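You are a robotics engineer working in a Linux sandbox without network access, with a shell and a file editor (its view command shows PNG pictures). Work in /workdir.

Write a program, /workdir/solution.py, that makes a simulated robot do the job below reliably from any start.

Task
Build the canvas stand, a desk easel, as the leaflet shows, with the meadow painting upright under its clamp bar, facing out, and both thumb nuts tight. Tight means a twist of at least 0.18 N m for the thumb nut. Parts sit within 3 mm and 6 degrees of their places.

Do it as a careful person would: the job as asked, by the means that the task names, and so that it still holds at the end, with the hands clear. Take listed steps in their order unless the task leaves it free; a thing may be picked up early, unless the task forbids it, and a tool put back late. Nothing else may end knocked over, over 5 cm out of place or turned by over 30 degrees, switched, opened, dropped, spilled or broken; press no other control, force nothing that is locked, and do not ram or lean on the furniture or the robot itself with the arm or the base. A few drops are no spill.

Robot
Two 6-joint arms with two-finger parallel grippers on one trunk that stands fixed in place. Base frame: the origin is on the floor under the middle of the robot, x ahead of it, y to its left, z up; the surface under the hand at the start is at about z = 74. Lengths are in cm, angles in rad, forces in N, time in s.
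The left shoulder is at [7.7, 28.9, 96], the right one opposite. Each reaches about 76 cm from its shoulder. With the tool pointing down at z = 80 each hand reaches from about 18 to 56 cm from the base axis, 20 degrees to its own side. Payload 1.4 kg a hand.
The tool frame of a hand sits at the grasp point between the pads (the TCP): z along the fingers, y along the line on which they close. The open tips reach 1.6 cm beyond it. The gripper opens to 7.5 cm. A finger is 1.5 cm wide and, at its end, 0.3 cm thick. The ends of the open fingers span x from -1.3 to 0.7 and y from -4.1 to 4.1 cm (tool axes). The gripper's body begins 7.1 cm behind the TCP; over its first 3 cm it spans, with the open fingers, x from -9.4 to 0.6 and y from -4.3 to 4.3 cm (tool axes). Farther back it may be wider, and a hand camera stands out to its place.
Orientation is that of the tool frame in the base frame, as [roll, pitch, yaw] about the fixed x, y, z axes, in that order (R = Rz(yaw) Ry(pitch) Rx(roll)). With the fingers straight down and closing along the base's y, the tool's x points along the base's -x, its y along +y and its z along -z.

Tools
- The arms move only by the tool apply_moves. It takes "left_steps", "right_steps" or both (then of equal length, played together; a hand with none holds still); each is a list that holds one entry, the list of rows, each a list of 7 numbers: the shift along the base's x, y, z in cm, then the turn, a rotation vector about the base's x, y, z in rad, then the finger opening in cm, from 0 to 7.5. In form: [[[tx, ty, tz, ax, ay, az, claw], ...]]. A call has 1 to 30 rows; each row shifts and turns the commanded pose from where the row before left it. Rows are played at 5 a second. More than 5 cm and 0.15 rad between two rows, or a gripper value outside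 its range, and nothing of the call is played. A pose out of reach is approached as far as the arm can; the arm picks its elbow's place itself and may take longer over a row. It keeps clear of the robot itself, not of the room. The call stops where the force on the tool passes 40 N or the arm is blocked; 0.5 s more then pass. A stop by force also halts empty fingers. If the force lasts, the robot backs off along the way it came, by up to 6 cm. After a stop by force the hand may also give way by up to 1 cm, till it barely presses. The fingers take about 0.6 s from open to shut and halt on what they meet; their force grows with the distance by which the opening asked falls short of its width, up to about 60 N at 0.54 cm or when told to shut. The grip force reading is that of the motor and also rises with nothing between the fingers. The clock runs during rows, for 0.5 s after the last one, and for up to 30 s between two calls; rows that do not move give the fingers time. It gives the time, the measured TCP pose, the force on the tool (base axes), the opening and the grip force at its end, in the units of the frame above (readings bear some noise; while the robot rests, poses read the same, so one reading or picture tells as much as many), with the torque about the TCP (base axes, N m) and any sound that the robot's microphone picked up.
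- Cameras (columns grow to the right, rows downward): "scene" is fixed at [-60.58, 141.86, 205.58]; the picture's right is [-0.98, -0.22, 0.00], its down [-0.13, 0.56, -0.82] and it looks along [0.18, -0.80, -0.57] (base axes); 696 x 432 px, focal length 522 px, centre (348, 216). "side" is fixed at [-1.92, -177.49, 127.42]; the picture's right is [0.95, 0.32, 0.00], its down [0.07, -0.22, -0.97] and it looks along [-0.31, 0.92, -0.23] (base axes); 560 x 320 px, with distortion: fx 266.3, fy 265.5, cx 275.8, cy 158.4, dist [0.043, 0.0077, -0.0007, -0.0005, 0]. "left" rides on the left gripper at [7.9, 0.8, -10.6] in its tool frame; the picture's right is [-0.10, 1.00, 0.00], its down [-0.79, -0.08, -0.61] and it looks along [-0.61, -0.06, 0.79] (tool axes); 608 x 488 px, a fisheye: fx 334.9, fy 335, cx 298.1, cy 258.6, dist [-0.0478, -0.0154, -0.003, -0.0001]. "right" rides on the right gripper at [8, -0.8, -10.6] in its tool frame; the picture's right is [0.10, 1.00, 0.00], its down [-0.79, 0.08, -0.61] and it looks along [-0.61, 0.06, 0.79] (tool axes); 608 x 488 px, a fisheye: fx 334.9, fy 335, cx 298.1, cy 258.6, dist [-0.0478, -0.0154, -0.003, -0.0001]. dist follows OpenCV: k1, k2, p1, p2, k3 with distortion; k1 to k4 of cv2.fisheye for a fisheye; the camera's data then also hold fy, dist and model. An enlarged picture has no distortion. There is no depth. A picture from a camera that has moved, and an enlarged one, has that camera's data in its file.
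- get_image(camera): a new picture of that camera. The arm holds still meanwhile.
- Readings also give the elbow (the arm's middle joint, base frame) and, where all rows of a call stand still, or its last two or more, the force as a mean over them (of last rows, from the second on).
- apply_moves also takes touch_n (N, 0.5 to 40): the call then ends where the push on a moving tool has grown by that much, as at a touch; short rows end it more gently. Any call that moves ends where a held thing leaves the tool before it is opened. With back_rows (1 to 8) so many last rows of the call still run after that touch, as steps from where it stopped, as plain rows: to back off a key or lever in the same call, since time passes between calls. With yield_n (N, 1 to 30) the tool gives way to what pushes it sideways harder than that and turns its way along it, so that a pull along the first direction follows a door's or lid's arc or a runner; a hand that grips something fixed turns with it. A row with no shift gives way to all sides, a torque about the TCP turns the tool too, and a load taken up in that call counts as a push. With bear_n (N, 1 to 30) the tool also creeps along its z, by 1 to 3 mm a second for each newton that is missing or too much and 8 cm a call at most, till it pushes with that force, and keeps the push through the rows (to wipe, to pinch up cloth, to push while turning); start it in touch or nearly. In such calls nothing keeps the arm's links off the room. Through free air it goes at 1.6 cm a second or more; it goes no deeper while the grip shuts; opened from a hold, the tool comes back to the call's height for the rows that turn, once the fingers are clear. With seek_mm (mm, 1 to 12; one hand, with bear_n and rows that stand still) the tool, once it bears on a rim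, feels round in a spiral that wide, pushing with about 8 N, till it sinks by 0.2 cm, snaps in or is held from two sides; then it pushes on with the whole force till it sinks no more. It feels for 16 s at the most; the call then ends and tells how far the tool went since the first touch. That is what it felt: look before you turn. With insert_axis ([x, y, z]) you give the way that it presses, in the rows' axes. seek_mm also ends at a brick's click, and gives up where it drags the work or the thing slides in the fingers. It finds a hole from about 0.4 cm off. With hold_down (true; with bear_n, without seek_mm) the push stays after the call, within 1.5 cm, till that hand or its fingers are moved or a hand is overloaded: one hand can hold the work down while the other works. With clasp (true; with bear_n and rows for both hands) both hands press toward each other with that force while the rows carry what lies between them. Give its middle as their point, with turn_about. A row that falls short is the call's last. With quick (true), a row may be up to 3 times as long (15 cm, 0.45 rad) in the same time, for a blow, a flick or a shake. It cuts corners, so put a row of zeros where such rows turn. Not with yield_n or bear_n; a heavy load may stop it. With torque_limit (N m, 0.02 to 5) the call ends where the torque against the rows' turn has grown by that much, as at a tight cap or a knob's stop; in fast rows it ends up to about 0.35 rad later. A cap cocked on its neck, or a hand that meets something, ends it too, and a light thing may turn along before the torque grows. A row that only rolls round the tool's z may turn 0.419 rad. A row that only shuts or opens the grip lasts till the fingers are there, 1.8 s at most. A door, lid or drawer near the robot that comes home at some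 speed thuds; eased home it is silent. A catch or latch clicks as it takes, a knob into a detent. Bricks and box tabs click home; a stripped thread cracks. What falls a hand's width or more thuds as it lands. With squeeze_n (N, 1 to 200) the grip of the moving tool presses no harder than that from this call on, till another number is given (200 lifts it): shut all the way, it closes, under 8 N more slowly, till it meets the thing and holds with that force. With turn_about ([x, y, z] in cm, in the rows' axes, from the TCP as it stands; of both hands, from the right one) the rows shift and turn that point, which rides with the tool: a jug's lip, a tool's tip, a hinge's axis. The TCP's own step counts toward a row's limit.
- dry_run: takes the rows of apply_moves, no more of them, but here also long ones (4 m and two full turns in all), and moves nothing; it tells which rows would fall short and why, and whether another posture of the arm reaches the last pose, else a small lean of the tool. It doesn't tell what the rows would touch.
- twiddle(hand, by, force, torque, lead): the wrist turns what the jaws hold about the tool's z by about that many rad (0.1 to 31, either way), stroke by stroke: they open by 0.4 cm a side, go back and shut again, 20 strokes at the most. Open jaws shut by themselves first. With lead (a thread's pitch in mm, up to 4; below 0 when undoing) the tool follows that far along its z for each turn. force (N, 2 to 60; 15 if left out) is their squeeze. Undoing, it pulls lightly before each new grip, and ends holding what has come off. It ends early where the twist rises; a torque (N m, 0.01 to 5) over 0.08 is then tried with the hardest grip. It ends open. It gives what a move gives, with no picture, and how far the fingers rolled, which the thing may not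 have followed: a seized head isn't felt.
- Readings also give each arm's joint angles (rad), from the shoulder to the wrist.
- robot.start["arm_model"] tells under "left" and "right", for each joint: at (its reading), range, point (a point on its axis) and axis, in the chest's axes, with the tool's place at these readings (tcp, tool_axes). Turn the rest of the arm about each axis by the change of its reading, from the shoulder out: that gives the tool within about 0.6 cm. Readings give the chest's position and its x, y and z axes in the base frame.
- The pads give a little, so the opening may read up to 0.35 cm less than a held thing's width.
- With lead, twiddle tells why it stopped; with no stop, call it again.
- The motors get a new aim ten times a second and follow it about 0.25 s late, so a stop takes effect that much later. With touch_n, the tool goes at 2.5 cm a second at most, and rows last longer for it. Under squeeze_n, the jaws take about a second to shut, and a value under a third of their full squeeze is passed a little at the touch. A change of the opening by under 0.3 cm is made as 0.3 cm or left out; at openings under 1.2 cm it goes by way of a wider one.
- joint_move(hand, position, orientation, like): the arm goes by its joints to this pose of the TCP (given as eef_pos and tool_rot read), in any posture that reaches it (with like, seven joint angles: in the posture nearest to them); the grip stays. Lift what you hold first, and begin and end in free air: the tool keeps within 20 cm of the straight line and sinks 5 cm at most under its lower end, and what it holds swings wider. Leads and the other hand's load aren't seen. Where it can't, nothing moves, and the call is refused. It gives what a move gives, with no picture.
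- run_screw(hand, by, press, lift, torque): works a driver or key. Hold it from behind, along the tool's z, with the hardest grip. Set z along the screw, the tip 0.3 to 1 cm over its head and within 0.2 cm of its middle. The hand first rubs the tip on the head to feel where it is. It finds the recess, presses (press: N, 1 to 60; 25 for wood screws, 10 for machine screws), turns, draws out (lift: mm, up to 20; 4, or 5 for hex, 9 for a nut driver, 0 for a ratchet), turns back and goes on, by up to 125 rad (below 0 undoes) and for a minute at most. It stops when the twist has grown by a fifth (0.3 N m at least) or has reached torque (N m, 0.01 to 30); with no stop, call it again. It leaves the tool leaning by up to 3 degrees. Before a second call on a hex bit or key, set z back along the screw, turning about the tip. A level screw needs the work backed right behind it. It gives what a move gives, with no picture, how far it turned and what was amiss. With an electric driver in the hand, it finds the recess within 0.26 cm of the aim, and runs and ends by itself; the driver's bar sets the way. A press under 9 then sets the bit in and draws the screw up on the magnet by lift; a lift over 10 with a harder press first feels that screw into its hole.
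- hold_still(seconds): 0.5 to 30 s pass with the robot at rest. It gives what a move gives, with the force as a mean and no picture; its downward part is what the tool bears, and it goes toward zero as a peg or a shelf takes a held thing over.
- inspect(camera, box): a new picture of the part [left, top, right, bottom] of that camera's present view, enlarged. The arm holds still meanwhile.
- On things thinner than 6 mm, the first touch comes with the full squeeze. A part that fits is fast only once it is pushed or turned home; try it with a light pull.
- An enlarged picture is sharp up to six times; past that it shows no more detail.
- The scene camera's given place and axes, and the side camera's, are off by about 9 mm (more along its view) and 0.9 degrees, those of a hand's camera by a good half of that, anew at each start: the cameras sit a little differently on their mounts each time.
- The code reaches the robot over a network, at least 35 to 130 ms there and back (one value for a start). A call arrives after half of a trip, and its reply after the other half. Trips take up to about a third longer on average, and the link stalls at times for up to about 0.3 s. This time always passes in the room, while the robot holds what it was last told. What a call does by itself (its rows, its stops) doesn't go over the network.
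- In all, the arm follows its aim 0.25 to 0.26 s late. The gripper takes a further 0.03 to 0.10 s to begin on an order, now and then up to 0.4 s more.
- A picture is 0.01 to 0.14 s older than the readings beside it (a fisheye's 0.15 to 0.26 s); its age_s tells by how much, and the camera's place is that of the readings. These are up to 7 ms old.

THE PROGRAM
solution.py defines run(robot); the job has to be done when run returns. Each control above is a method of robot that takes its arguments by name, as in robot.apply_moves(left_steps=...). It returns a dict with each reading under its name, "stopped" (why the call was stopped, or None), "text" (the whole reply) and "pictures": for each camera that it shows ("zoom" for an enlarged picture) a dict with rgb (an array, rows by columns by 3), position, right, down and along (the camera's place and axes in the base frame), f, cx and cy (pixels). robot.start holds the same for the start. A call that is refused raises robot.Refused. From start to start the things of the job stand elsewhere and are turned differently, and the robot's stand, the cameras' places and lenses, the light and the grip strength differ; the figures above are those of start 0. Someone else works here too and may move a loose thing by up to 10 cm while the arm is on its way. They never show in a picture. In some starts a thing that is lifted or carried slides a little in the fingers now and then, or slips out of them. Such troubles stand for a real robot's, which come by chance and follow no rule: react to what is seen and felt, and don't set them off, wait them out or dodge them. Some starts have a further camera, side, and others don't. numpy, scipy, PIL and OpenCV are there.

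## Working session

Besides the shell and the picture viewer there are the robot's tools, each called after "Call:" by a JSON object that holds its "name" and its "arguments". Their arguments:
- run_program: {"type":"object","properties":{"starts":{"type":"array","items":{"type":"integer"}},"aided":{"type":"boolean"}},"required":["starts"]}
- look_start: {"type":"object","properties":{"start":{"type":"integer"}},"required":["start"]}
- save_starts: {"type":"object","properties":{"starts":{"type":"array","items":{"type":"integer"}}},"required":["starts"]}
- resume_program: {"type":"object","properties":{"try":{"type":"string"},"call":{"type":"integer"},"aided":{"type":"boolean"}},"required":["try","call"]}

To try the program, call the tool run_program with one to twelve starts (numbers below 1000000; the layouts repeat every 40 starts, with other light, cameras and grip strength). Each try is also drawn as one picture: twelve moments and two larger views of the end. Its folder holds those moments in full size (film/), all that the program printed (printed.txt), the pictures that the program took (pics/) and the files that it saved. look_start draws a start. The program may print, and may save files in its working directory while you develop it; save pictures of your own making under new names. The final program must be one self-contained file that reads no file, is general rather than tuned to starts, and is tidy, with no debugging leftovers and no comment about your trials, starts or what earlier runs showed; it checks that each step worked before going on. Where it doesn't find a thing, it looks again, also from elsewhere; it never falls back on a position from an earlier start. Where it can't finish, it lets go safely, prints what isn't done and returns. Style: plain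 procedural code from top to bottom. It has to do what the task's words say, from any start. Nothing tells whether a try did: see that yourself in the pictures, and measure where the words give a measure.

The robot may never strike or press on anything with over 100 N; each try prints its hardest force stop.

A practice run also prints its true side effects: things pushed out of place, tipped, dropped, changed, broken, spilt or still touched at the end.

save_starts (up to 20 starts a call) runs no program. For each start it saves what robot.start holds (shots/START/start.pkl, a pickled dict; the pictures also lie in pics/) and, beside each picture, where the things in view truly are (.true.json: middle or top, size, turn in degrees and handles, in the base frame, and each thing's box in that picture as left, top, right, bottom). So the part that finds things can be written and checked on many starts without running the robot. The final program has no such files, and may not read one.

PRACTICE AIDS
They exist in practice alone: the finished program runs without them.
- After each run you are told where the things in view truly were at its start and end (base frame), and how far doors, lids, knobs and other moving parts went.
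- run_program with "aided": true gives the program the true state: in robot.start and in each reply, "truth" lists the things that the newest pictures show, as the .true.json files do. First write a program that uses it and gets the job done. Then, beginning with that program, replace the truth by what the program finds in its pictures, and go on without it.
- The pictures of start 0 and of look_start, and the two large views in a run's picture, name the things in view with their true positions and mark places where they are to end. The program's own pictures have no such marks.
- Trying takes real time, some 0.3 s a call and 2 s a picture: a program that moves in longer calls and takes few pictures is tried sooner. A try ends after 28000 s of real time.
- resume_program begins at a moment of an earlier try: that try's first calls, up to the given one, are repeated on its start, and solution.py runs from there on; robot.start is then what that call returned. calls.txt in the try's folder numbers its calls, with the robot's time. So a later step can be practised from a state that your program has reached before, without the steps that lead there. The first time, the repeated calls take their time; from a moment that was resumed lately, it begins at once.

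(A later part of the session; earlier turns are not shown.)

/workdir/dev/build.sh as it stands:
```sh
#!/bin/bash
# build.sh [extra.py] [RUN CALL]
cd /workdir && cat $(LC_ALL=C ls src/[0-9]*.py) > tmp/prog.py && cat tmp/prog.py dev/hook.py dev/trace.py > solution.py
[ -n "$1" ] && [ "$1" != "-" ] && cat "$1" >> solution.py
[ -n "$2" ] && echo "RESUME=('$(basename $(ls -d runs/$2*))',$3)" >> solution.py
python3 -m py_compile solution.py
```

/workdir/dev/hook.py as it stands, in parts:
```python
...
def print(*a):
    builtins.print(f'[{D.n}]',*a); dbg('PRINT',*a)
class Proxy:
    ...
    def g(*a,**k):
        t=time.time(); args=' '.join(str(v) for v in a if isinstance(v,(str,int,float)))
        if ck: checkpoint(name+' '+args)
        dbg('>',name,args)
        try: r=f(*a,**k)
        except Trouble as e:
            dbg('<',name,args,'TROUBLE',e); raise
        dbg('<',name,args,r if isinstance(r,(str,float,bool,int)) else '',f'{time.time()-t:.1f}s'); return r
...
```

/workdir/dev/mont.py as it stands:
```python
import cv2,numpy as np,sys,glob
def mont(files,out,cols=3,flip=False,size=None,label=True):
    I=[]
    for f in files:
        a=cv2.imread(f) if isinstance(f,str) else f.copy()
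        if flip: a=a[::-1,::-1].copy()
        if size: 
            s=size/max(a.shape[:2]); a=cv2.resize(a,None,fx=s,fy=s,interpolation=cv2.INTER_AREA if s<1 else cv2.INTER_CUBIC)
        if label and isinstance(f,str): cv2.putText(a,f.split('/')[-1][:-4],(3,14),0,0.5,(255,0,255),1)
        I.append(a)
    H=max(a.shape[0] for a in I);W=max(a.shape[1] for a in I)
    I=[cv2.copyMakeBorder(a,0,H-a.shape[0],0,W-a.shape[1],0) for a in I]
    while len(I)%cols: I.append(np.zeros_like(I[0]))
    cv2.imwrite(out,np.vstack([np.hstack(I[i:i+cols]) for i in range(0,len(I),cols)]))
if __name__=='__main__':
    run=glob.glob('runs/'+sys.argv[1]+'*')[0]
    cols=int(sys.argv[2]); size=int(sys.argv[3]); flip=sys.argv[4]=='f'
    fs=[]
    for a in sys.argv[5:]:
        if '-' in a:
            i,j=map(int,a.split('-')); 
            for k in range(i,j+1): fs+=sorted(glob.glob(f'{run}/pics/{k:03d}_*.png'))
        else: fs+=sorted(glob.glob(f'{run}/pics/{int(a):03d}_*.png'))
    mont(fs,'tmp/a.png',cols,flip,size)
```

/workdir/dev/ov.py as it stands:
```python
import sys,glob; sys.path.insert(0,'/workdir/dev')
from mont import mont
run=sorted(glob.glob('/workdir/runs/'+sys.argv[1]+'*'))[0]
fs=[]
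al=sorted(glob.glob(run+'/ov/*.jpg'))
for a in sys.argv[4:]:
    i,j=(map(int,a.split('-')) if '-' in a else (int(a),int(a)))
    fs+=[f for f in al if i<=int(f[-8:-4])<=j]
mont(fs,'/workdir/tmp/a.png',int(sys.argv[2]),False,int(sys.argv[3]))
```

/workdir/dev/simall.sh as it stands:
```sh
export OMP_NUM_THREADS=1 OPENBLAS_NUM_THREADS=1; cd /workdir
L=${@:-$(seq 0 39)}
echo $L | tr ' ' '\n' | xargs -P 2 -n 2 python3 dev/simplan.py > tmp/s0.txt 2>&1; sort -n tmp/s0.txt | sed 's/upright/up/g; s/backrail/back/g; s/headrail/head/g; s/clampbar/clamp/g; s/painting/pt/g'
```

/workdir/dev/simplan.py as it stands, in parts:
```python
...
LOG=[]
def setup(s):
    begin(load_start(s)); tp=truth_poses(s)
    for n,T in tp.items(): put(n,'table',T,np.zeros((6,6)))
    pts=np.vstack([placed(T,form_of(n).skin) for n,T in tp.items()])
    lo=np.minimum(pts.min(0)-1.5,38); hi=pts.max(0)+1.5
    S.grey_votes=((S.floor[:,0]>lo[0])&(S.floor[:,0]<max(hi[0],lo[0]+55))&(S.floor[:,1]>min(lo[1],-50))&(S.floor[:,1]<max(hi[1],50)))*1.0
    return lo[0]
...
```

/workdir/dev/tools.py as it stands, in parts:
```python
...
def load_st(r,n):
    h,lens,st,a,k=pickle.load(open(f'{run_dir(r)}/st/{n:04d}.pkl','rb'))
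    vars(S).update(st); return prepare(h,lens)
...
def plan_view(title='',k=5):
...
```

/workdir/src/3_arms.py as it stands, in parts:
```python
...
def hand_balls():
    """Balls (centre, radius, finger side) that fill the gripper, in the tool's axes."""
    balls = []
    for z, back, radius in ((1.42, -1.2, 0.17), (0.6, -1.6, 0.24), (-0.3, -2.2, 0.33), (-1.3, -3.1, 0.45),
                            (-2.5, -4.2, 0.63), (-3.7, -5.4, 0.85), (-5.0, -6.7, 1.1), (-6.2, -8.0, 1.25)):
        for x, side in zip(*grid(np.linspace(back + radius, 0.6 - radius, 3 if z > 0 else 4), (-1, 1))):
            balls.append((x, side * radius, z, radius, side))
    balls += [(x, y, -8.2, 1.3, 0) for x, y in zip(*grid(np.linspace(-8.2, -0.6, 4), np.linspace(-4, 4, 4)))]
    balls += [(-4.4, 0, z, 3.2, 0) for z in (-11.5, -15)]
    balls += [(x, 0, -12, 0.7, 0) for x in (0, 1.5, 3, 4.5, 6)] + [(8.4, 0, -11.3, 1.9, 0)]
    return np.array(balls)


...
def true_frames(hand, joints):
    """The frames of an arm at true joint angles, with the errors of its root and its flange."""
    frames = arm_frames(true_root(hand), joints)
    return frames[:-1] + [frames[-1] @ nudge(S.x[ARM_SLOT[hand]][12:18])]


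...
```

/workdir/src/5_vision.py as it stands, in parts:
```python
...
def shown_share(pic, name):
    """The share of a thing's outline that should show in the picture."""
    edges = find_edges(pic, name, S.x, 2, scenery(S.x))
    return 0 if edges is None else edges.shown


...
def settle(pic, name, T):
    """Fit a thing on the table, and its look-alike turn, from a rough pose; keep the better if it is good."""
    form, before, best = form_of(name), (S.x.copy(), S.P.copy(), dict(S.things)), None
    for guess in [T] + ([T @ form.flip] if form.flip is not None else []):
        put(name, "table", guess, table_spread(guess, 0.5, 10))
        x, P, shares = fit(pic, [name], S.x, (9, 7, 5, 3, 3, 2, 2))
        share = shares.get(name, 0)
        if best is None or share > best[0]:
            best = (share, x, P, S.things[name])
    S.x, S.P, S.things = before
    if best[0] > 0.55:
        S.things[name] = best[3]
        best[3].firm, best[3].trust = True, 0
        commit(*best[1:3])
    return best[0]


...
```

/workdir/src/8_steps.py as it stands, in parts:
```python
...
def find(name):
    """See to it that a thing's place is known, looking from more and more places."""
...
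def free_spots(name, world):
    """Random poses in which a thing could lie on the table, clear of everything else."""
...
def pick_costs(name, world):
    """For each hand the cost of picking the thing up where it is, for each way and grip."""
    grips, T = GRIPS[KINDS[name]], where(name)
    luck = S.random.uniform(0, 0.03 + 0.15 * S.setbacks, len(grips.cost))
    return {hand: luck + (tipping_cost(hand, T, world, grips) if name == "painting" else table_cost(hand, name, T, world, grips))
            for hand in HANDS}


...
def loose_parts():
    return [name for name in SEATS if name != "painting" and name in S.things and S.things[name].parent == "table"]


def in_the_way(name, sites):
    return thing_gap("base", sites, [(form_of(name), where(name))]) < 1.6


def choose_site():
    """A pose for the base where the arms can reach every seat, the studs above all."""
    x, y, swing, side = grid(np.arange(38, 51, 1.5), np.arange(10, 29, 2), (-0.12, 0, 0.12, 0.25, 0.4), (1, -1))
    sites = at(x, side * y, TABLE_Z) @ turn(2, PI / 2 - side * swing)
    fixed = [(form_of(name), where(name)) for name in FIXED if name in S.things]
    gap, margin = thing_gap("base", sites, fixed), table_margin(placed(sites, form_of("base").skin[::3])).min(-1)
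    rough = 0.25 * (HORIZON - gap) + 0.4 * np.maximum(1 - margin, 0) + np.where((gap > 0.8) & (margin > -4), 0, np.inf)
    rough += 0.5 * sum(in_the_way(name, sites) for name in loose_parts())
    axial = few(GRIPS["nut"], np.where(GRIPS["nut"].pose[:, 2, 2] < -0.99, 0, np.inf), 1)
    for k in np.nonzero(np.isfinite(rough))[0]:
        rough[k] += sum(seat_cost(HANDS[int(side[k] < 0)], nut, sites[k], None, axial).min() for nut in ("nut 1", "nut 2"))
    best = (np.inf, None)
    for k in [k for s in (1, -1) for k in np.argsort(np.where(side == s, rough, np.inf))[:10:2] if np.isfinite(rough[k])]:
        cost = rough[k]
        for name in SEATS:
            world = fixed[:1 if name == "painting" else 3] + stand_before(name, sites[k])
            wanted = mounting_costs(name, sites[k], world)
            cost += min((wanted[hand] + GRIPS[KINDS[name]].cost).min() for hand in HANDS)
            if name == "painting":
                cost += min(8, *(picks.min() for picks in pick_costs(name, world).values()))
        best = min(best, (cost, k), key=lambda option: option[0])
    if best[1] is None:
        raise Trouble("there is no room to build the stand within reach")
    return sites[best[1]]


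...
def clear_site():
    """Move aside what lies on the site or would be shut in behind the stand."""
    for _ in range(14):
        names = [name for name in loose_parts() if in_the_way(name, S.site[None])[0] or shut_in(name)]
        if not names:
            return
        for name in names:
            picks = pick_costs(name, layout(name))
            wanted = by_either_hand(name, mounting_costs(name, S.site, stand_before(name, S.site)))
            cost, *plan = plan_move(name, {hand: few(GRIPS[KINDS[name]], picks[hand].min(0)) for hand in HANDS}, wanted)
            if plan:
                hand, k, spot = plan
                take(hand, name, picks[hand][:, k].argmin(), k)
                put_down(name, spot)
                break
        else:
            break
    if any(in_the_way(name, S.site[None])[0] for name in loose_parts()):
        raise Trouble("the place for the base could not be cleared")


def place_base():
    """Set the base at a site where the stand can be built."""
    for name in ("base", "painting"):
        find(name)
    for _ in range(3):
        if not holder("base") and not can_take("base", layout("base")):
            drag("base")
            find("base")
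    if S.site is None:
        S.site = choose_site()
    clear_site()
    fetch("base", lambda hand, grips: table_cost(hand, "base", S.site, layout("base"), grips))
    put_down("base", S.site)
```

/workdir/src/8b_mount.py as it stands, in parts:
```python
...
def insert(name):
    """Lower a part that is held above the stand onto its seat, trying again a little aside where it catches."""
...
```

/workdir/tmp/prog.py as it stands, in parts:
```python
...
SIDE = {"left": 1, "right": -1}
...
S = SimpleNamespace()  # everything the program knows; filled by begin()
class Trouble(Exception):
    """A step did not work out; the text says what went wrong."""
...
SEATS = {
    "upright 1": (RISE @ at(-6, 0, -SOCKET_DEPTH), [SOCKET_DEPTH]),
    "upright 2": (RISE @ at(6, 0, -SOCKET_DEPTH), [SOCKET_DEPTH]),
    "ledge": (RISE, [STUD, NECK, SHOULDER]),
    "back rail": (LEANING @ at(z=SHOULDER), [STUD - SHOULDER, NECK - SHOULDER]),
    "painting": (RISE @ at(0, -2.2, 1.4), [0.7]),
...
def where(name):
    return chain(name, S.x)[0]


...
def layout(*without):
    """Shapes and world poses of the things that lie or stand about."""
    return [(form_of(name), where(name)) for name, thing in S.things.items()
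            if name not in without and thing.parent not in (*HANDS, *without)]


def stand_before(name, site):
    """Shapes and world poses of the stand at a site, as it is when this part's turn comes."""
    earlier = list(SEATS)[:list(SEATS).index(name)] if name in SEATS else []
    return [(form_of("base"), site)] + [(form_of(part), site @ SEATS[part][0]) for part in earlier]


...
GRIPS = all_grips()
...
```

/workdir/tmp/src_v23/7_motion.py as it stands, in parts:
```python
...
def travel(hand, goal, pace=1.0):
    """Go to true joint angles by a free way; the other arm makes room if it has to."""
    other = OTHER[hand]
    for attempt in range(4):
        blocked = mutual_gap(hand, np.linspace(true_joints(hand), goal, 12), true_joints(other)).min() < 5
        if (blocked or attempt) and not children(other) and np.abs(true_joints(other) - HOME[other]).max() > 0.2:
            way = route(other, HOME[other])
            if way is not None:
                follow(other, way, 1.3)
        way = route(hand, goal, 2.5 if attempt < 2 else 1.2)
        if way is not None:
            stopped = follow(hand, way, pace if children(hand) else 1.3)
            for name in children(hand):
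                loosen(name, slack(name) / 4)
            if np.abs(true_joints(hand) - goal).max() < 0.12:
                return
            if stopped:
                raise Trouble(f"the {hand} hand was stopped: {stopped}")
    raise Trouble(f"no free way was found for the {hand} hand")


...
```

View /workdir/tmp/a.png

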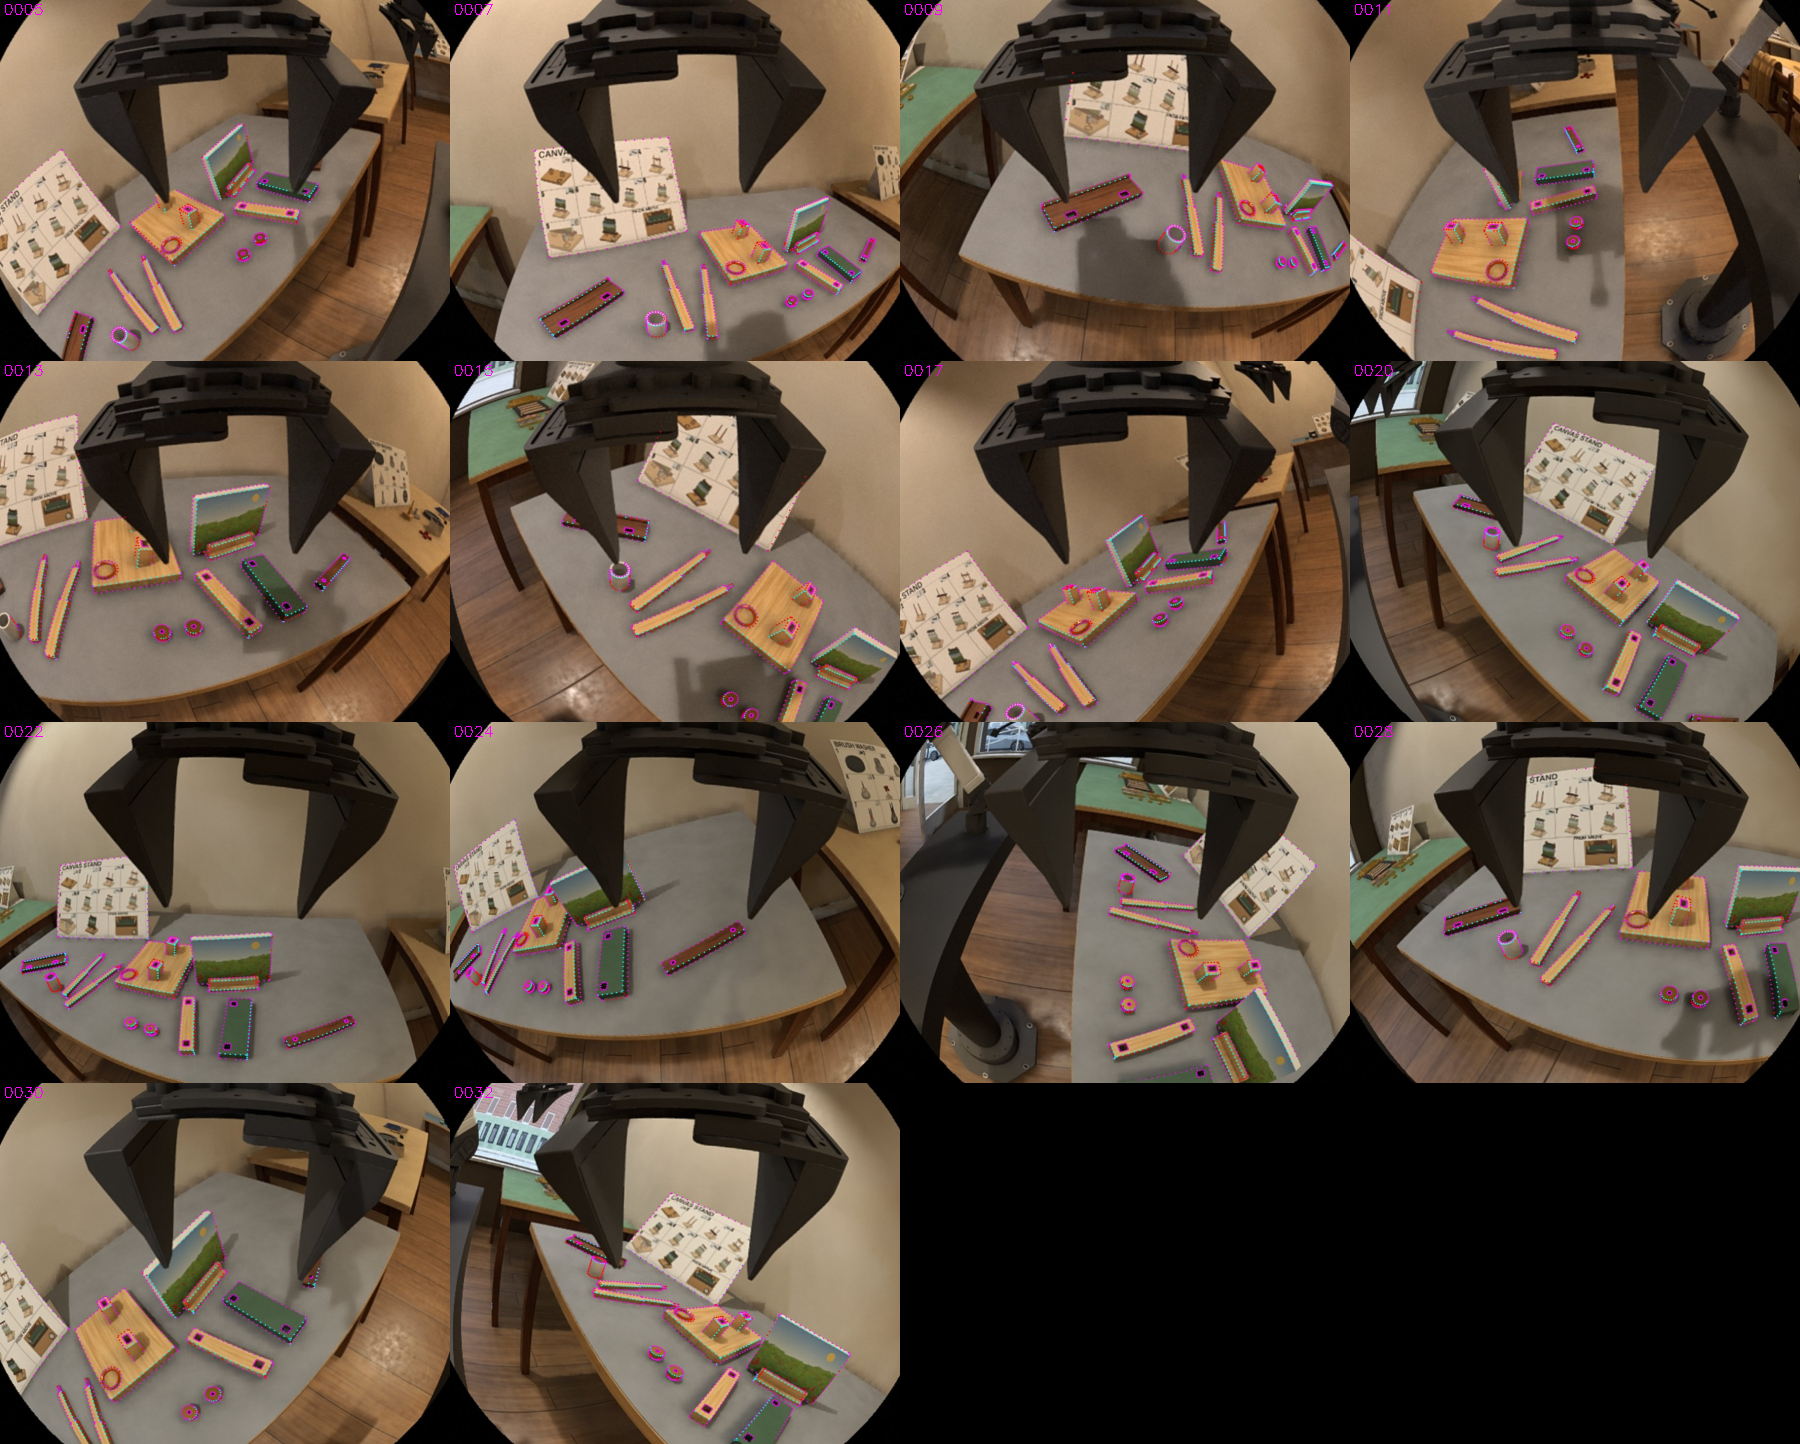

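```bash
cd /workdir; python3 dev/ov.py 023_start15 3 600 196 200 205 265 267 271 281 328 332
```

```text
(no output)
```

View /workdir/tmp/a.png

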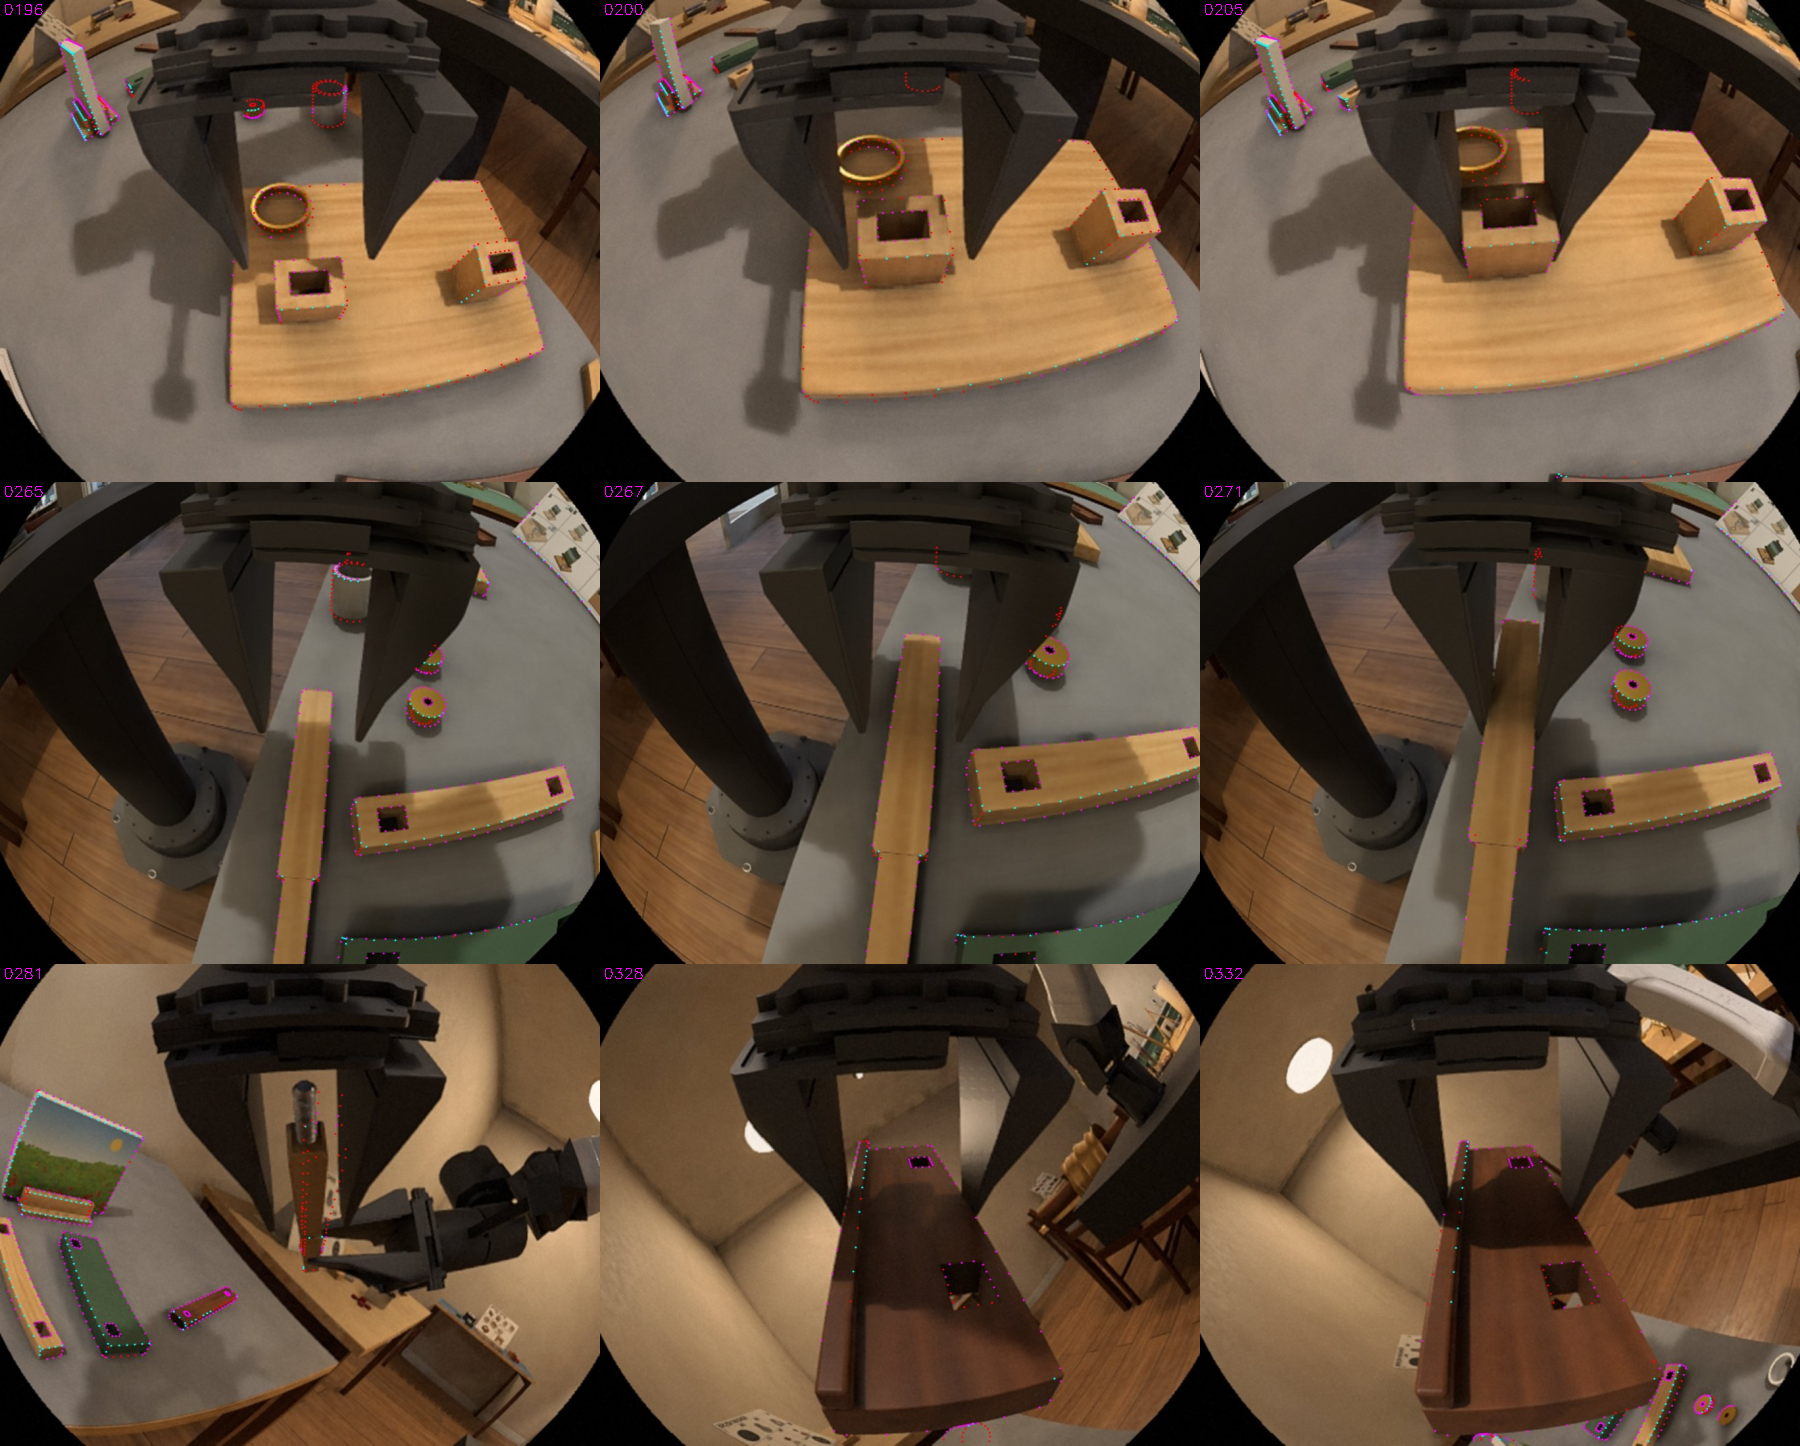

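```bash
cd /workdir; python3 - <<'E'
def sub(f,a,b,n=1):
    s=open(f).read(); assert s.count(a)>=1,(f,a); assert n==0 or s.count(a)==n,(f,a,s.count(a)); open(f,'w').write(s.replace(a,b))
sub('src/3_arms.py','''    balls += [(-4.4, 0, z, 3.2, 0) for z in (-11.5, -15)]
''','''    balls += [(-0.3, y, -7.1, 0.8, 0) for y in np.linspace(-3, 3, 6)] + [(-4.4, 0, z, 3.2, 0) for z in (-11.5, -15)]
''')
sub('src/5_vision.py','''        share = shares.get(name, 0)
        if best is None''','''        share = shares.get(name, 0) * (form.reach > 4 or shown_share(pic, name) > 0.7)
        if best is None''')
sub('src/7_motion.py','''        if (blocked or attempt) and not''','''        crossed = SIDE[hand] * (true_frames(hand, goal)[-1] - where(other))[1, 3] < 0
        if (blocked or crossed or attempt) and not''')
sub('src/8_steps.py','''    for name in ("base", "painting"):
        find(name)
''','''    for name in ("base", *SEATS):
        find(name)
''')
E
bash dev/build.sh; cat > tmp/c1.py <<'E'
import sys; sys.path.insert(0,'/workdir/dev')
from tools import *
ims=[]
for n in (200,265,281):
    pic=load_st('023_start15',n); im=pic.lens['rgb'][:,:,::-1].copy(); im[pic.cover<100]=im[pic.cover<100]//2+np.uint8([0,60,0]); ims.append(im[::-1,::-1])
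cv2.imwrite('/workdir/tmp/a.png',np.hstack(ims))
E
python3 tmp/c1.py; bash dev/simall.sh | cut -c1-230
```

```text
0 edge 19 site [ 41. -14.] 113 L:base> R:base> L:up1^ L:up2^ L:ledge^^ R:pt~1 R:nut1> 17s []
1 edge 17 site [ 42.5 -10. ] 113 R:nut2> L:base> R:base> L:up1^ L:up2^ L:ledge:drag[3.12.]t17> R:ledge^ R:back^ L:nut1> 23s []
2 edge 34 site [ 45.5 -14. ] 90 R:nut1> L:base> R:base> L:up1^ R:up2^ R:pt~6 R:nut2> 16s []
3 edge 24 site [ 39.5 -20. ] 113 R:back> R:base> R:base> L:up1^ R:up2^ R:ledge^ R:pt~2 R:nut1> 17s []
4 edge 23 site [ 47. -10.] 113 R:base> L:up1^ R:up2^ L:ledge> R:ledge^ R:back^ L:nut1> 17s []
5 edge 32 site [ 45.5 -14. ] 104 R:back> R:base> L:up1^ L:up2^ L:ledge^^ R:pt~6 R:nut1> 19s []
6 edge 31 site [44. 18.] 76 L:up1> L:up2> L:base> L:base> L:ledge> L:ledge^ L:pt^^ R:clamp:drag[-21.12.]t54> R:nut1> 26s []
7 edge 26 site [ 39.5 -10. ] 104 R:back> L:base> R:base> L:up1^ L:up2^ L:ledge^ R:nut1> 16s []
8 edge 28 site [41. 22.] 76 L:up1> R:up2> L:base> L:base> R:up2^ L:ledge:drag[-8.-24.]t28> L:ledge^ L:back^ R:pt^ 18s []
9 edge 34 site [ 50. -24.] 104 R:head> R:base> L:up1^ R:up2^ R:pt~5 15s []
10 edge 33 site [ 44. -24.] 90 R:back> L:up1^ L:up2^ R:pt~4 R:clamp:drag[2.26.]t42> 19s ['base: the place for the base could not be cleared']
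11 edge 25 site [ 38. -28.] 97 R:clamp> R:head> L:base> R:base> L:up1^ L:up2^ L:ledge> R:ledge^ R:pt~1 L:nut2> 22s []
12 edge 23 site [ 38. -10.] 113 R:back> R:base> R:up1^ L:up2^ L:ledge^^ 18s []
13 edge 29 site [ 41. -26.] 97 R:back> L:clamp> R:base> R:up1^ L:up2^ R:back^ R:pt~3 17s []
14 edge 28 site [ 41. -12.] 104 R:back> L:base> R:base> R:up1^ R:up2^ R:pt~4 L:nut2:drag[-4.-2.]t57> R:nut2> 27s []
15 edge 38 site [ 48.5 -28. ] 90 L:base:drag[-8.1.]t39> R:back> R:clamp> R:head> R:base> L:up1^ L:up2^ L:ledge^^ R:pt~3 L:cup> 22s []
16 edge 35 site [ 44. -16.] 90 R:back> L:base> L:up2^ L:ledge^ R:pt~1 R:head:drag[-20.0.]t48> L:nut2> 17s []
17 edge 38 site [ 48.5 -28. ] 90 R:back> L:up1^ L:up2^ R:ledge^ R:pt~5 R:clamp:drag[0.24.]t47> L:cup> 19s ['base: the place for the base could not be cleared']
18 edge 24 site [ 44. -10.] 113 R:back> R:base> L:up1^ R:up2^ L:ledge^^ 18s []
19 edge 22 site [ 38. -18.] 104 R:back> R:clamp> R:base> L:up1^ L:up2^ L:ledge^^ R:nut1> 22s []
20 edge 27 site [ 41. -24.] 104 R:clamp> R:head> R:base> L:up1^ L:up2^ L:ledge^^ R:back^ R:pt~2 L:nut2> 21s []
21 edge 29 site [42.5 12. ] 67 L:nut1> L:base> L:up1^ L:up2> L:ledge> L:ledge^ L:back:drag[-8.5.]t39> R:pt^ 24s []
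22 edge 32 site [ 42.5 -24. ] 90 R:clamp> R:head> L:base> R:base> L:up1^ L:up2^ L:ledge^^ R:pt~2 L:nut2> 18s []
23 edge 24 site [ 39.5 -10. ] 113 R:clamp> L:base> R:base> L:up1^ L:up2^ R:ledge^ R:back^ R:pt~3 14s []
24 edge 21 site [ 44. -10.] 113 R:head> L:base> R:base> L:up1^ R:up2^ R:back^ R:pt~1 R:nut2> 19s []
25 edge 23 site [ 41. -14.] 104 R:clamp> L:base> R:base> L:up1^ L:up2^ L:ledge^^ R:pt~2 R:nut2:drag[-4.-2.]t50> R:nut2> 28s []
26 edge 33 site [ 48.5 -18. ] 113 R:clamp> R:head> R:base> L:up1^ L:up2^ R:back^ R:pt~4 16s []
27 edge 32 site [45.5 12. ] 76 L:nut2> L:base> R:base> L:up1^ L:up2^ L:ledge> L:ledge^ L:pt^^ 20s []
28 edge 28 site [ 41. -12.] 104 L:base> R:base> L:up1^ L:up2^ L:ledge^^ R:back^ R:pt~4 R:nut2> 18s []
29 edge 34 site [47. 28.] 83 L:up1> L:up2> L:up1^ L:ledge:drag[6.-4.]t31> L:ledge> L:ledge^ L:back^ R:pt^ R:clamp^ R:head^ 20s ['base: the place for the base could not be cleared']
30 edge 27 site [ 44. -20.] 104 R:back> R:clamp> L:base> R:base> R:up1^ L:up2^ L:ledge^^ R:pt~2 19s []
31 edge 27 site [41. 10.] 67 L:up2> R:base> L:base> L:up1^ L:up2> L:ledge^ L:back^ L:pt~7 L:nut1> 21s []
32 edge 24 site [ 39.5 -10. ] 113 R:base> R:up1^ L:up2^ L:ledge^^ R:pt~2 L:nut1> 16s []
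33 edge 23 site [ 44. -20.] 104 R:base> R:up1^ R:up2^ R:ledge^ R:pt~1 13s []
34 edge 31 site [ 44. -20.] 104 R:back> R:clamp> R:base> L:up1^ L:up2^ L:ledge^^ R:back^ R:pt~2 R:head^ R:nut1> 20s []
35 edge 27 site [ 38. -28.] 90 R:clamp> L:base> L:base> L:base> R:base> L:up1^ L:up2^ L:ledge^^ L:nut2:drag[-7.-0.]t65> R:nut2> 27s []
36 edge 29 site [42.5 28. ] 76 L:ledge> R:base> L:base> L:up1^ R:up2^ R:ledge^^ R:pt~1^^^ R:head^ R:nut2> 27s []
37 edge 33 site [ 45.5 -14. ] 104 R:back> L:base> R:base> L:up1^ L:up2^ L:ledge> R:ledge^ R:pt~4 L:nut1> 19s []
38 edge 22 site [ 39.5 -10. ] 104 R:base> R:up1^ R:up2^ L:ledge^^ R:back^ L:nut1> 17s []
39 edge 30 site [ 44. -12.] 113 R:clamp> R:nut1> L:base> R:base> L:up1^ L:up2^ R:pt~2 17s []
```

View /workdir/tmp/a.png

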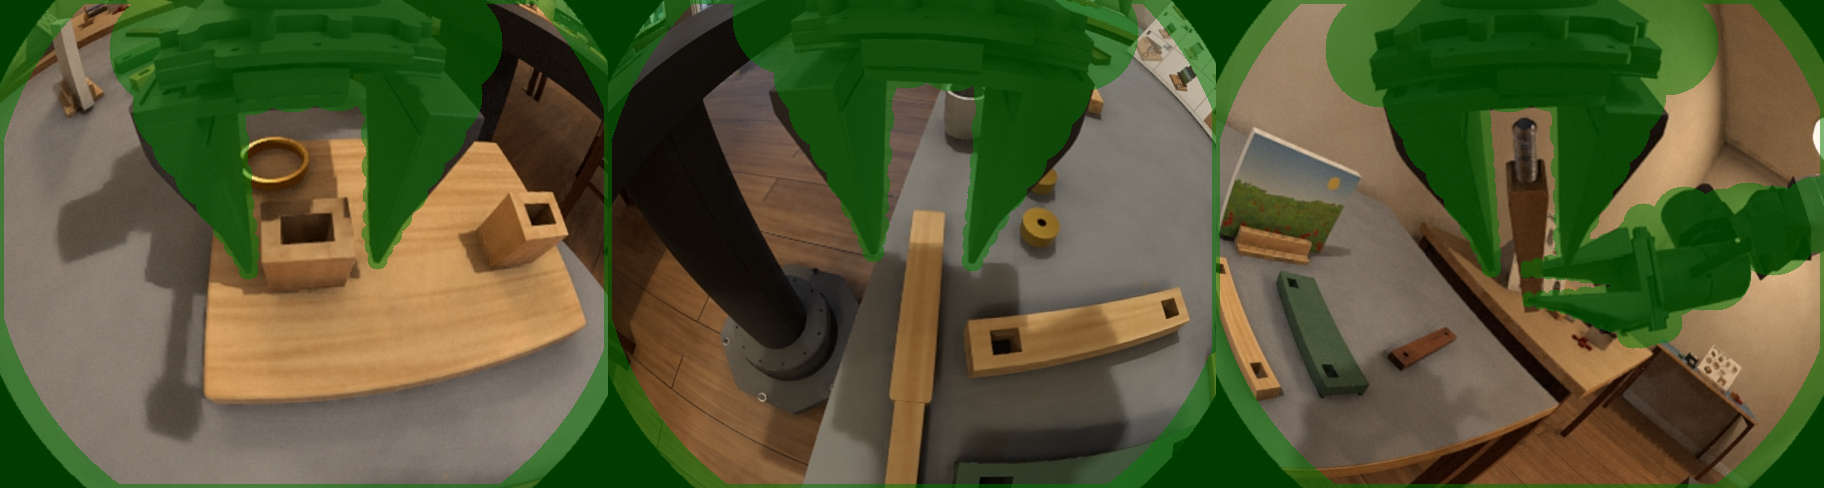

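```bash
cd /workdir; cat > tmp/p10.py <<'E'
import sys; sys.path.insert(0,'/workdir/dev')
from simplan import *
ims=[]
for s in (10,17,29):
    LOG.clear(); setup(s)
    try: G.place_base()
    except Trouble as e: print(s,e)
    for n in loose_parts():
        if in_the_way(n,S.site[None])[0]:
            picks=pick_costs(n,layout(n)); print(' ',n,{h:int(np.isfinite(p).sum()) for h,p in picks.items()},{h:int(np.isfinite(p).sum()) for h,p in pick_costs(n,[]).items()},len(free_spots(n,layout(n)+stand_before(n,S.site))))
    ims.append(plan_view(s,4))
print({k:len(g.cost) for k,g in GRIPS.items()})
cv2.imwrite('/workdir/tmp/a.png',np.hstack(ims))
E
python3 tmp/p10.py
```

```text
10 the place for the base could not be cleared
  clamp bar {'left': 0, 'right': 24} {'left': 0, 'right': 24} 131
17 the place for the base could not be cleared
  clamp bar {'left': 0, 'right': 25} {'left': 0, 'right': 25} 115
29 the place for the base could not be cleared
  ledge {'left': 27, 'right': 0} {'left': 27, 'right': 0} 42
{'base': 44, 'upright': 297, 'ledge': 428, 'back rail': 332, 'clamp bar': 258, 'head rail': 279, 'nut': 83, 'cup': 106, 'painting': 348}
```

View /workdir/tmp/a.png

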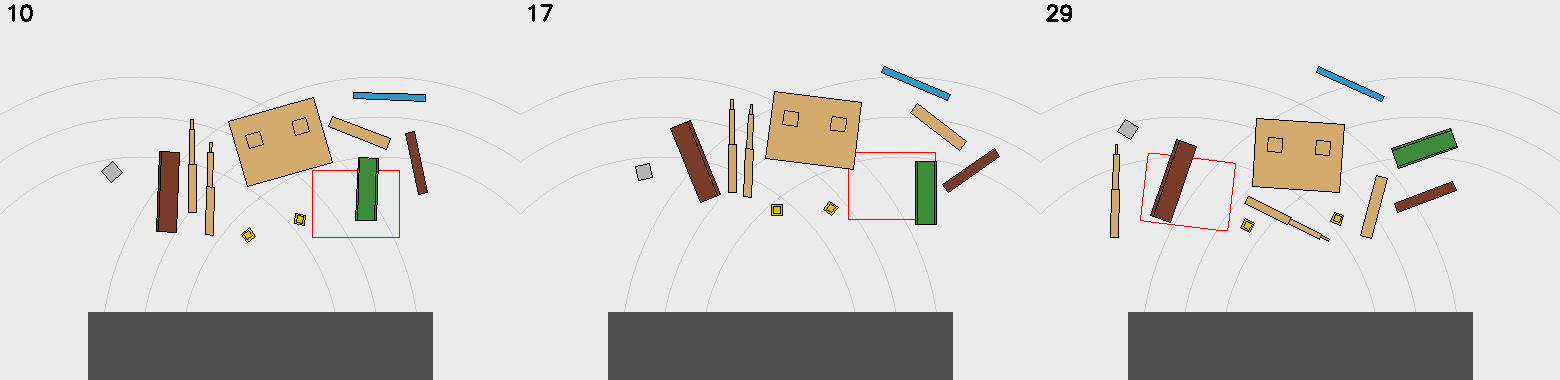

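```bash
cd /workdir; python3 - <<'E'
def sub(f,a,b,n=1):
    s=open(f).read(); assert s.count(a)>=1,(f,a); assert n==0 or s.count(a)==n,(f,a,s.count(a)); open(f,'w').write(s.replace(a,b))
f='src/8_steps.py'
sub(f,'''for name in loose_parts()):
        raise Trouble("the place for the base could not be cleared")''','''for name in loose_parts()):
        S.site = None
        raise Trouble("the place for the base could not be cleared")''')
sub(f,'''    rough += 0.5 * sum(in_the_way(name, sites) for name in loose_parts())
''','''    for name in loose_parts():
        rough += in_the_way(name, sites) * (0.5 + S.setbacks * S.random.uniform(0, 1))
''')
sub('dev/simplan.py','min(lo[1],-50)','min(lo[1],-57)'); sub('dev/simplan.py','max(hi[1],50)','max(hi[1],57)')
E
bash dev/build.sh; bash dev/simall.sh 10 17 29 | cut -c1-230
(while true; do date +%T; free -m | sed -n 2p; ps -eo pid,pcpu,rss,cmd --sort=-pcpu | head -8 | cut -c1-120; sleep 120; done > tmp/mon.txt 2>&1 &)
```

```text
10 edge 33 site [ 44. -24.] 90 R:back> R:clamp> R:base> R:base> L:up1^ L:up2^ R:pt~4 16s []
17 edge 38 site [ 48.5 -28. ] 90 R:back> R:clamp> R:base> R:base> L:up1^ L:up2^ R:ledge^ R:back^ R:pt~5 R:clamp^ L:cup> 19s []
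29 edge 34 site [47. 28.] 83 L:up1> L:up2> L:ledge> L:base> L:base> R:up2^ L:ledge^ L:back^ R:pt^ R:clamp^ L:head^ 18s []
```

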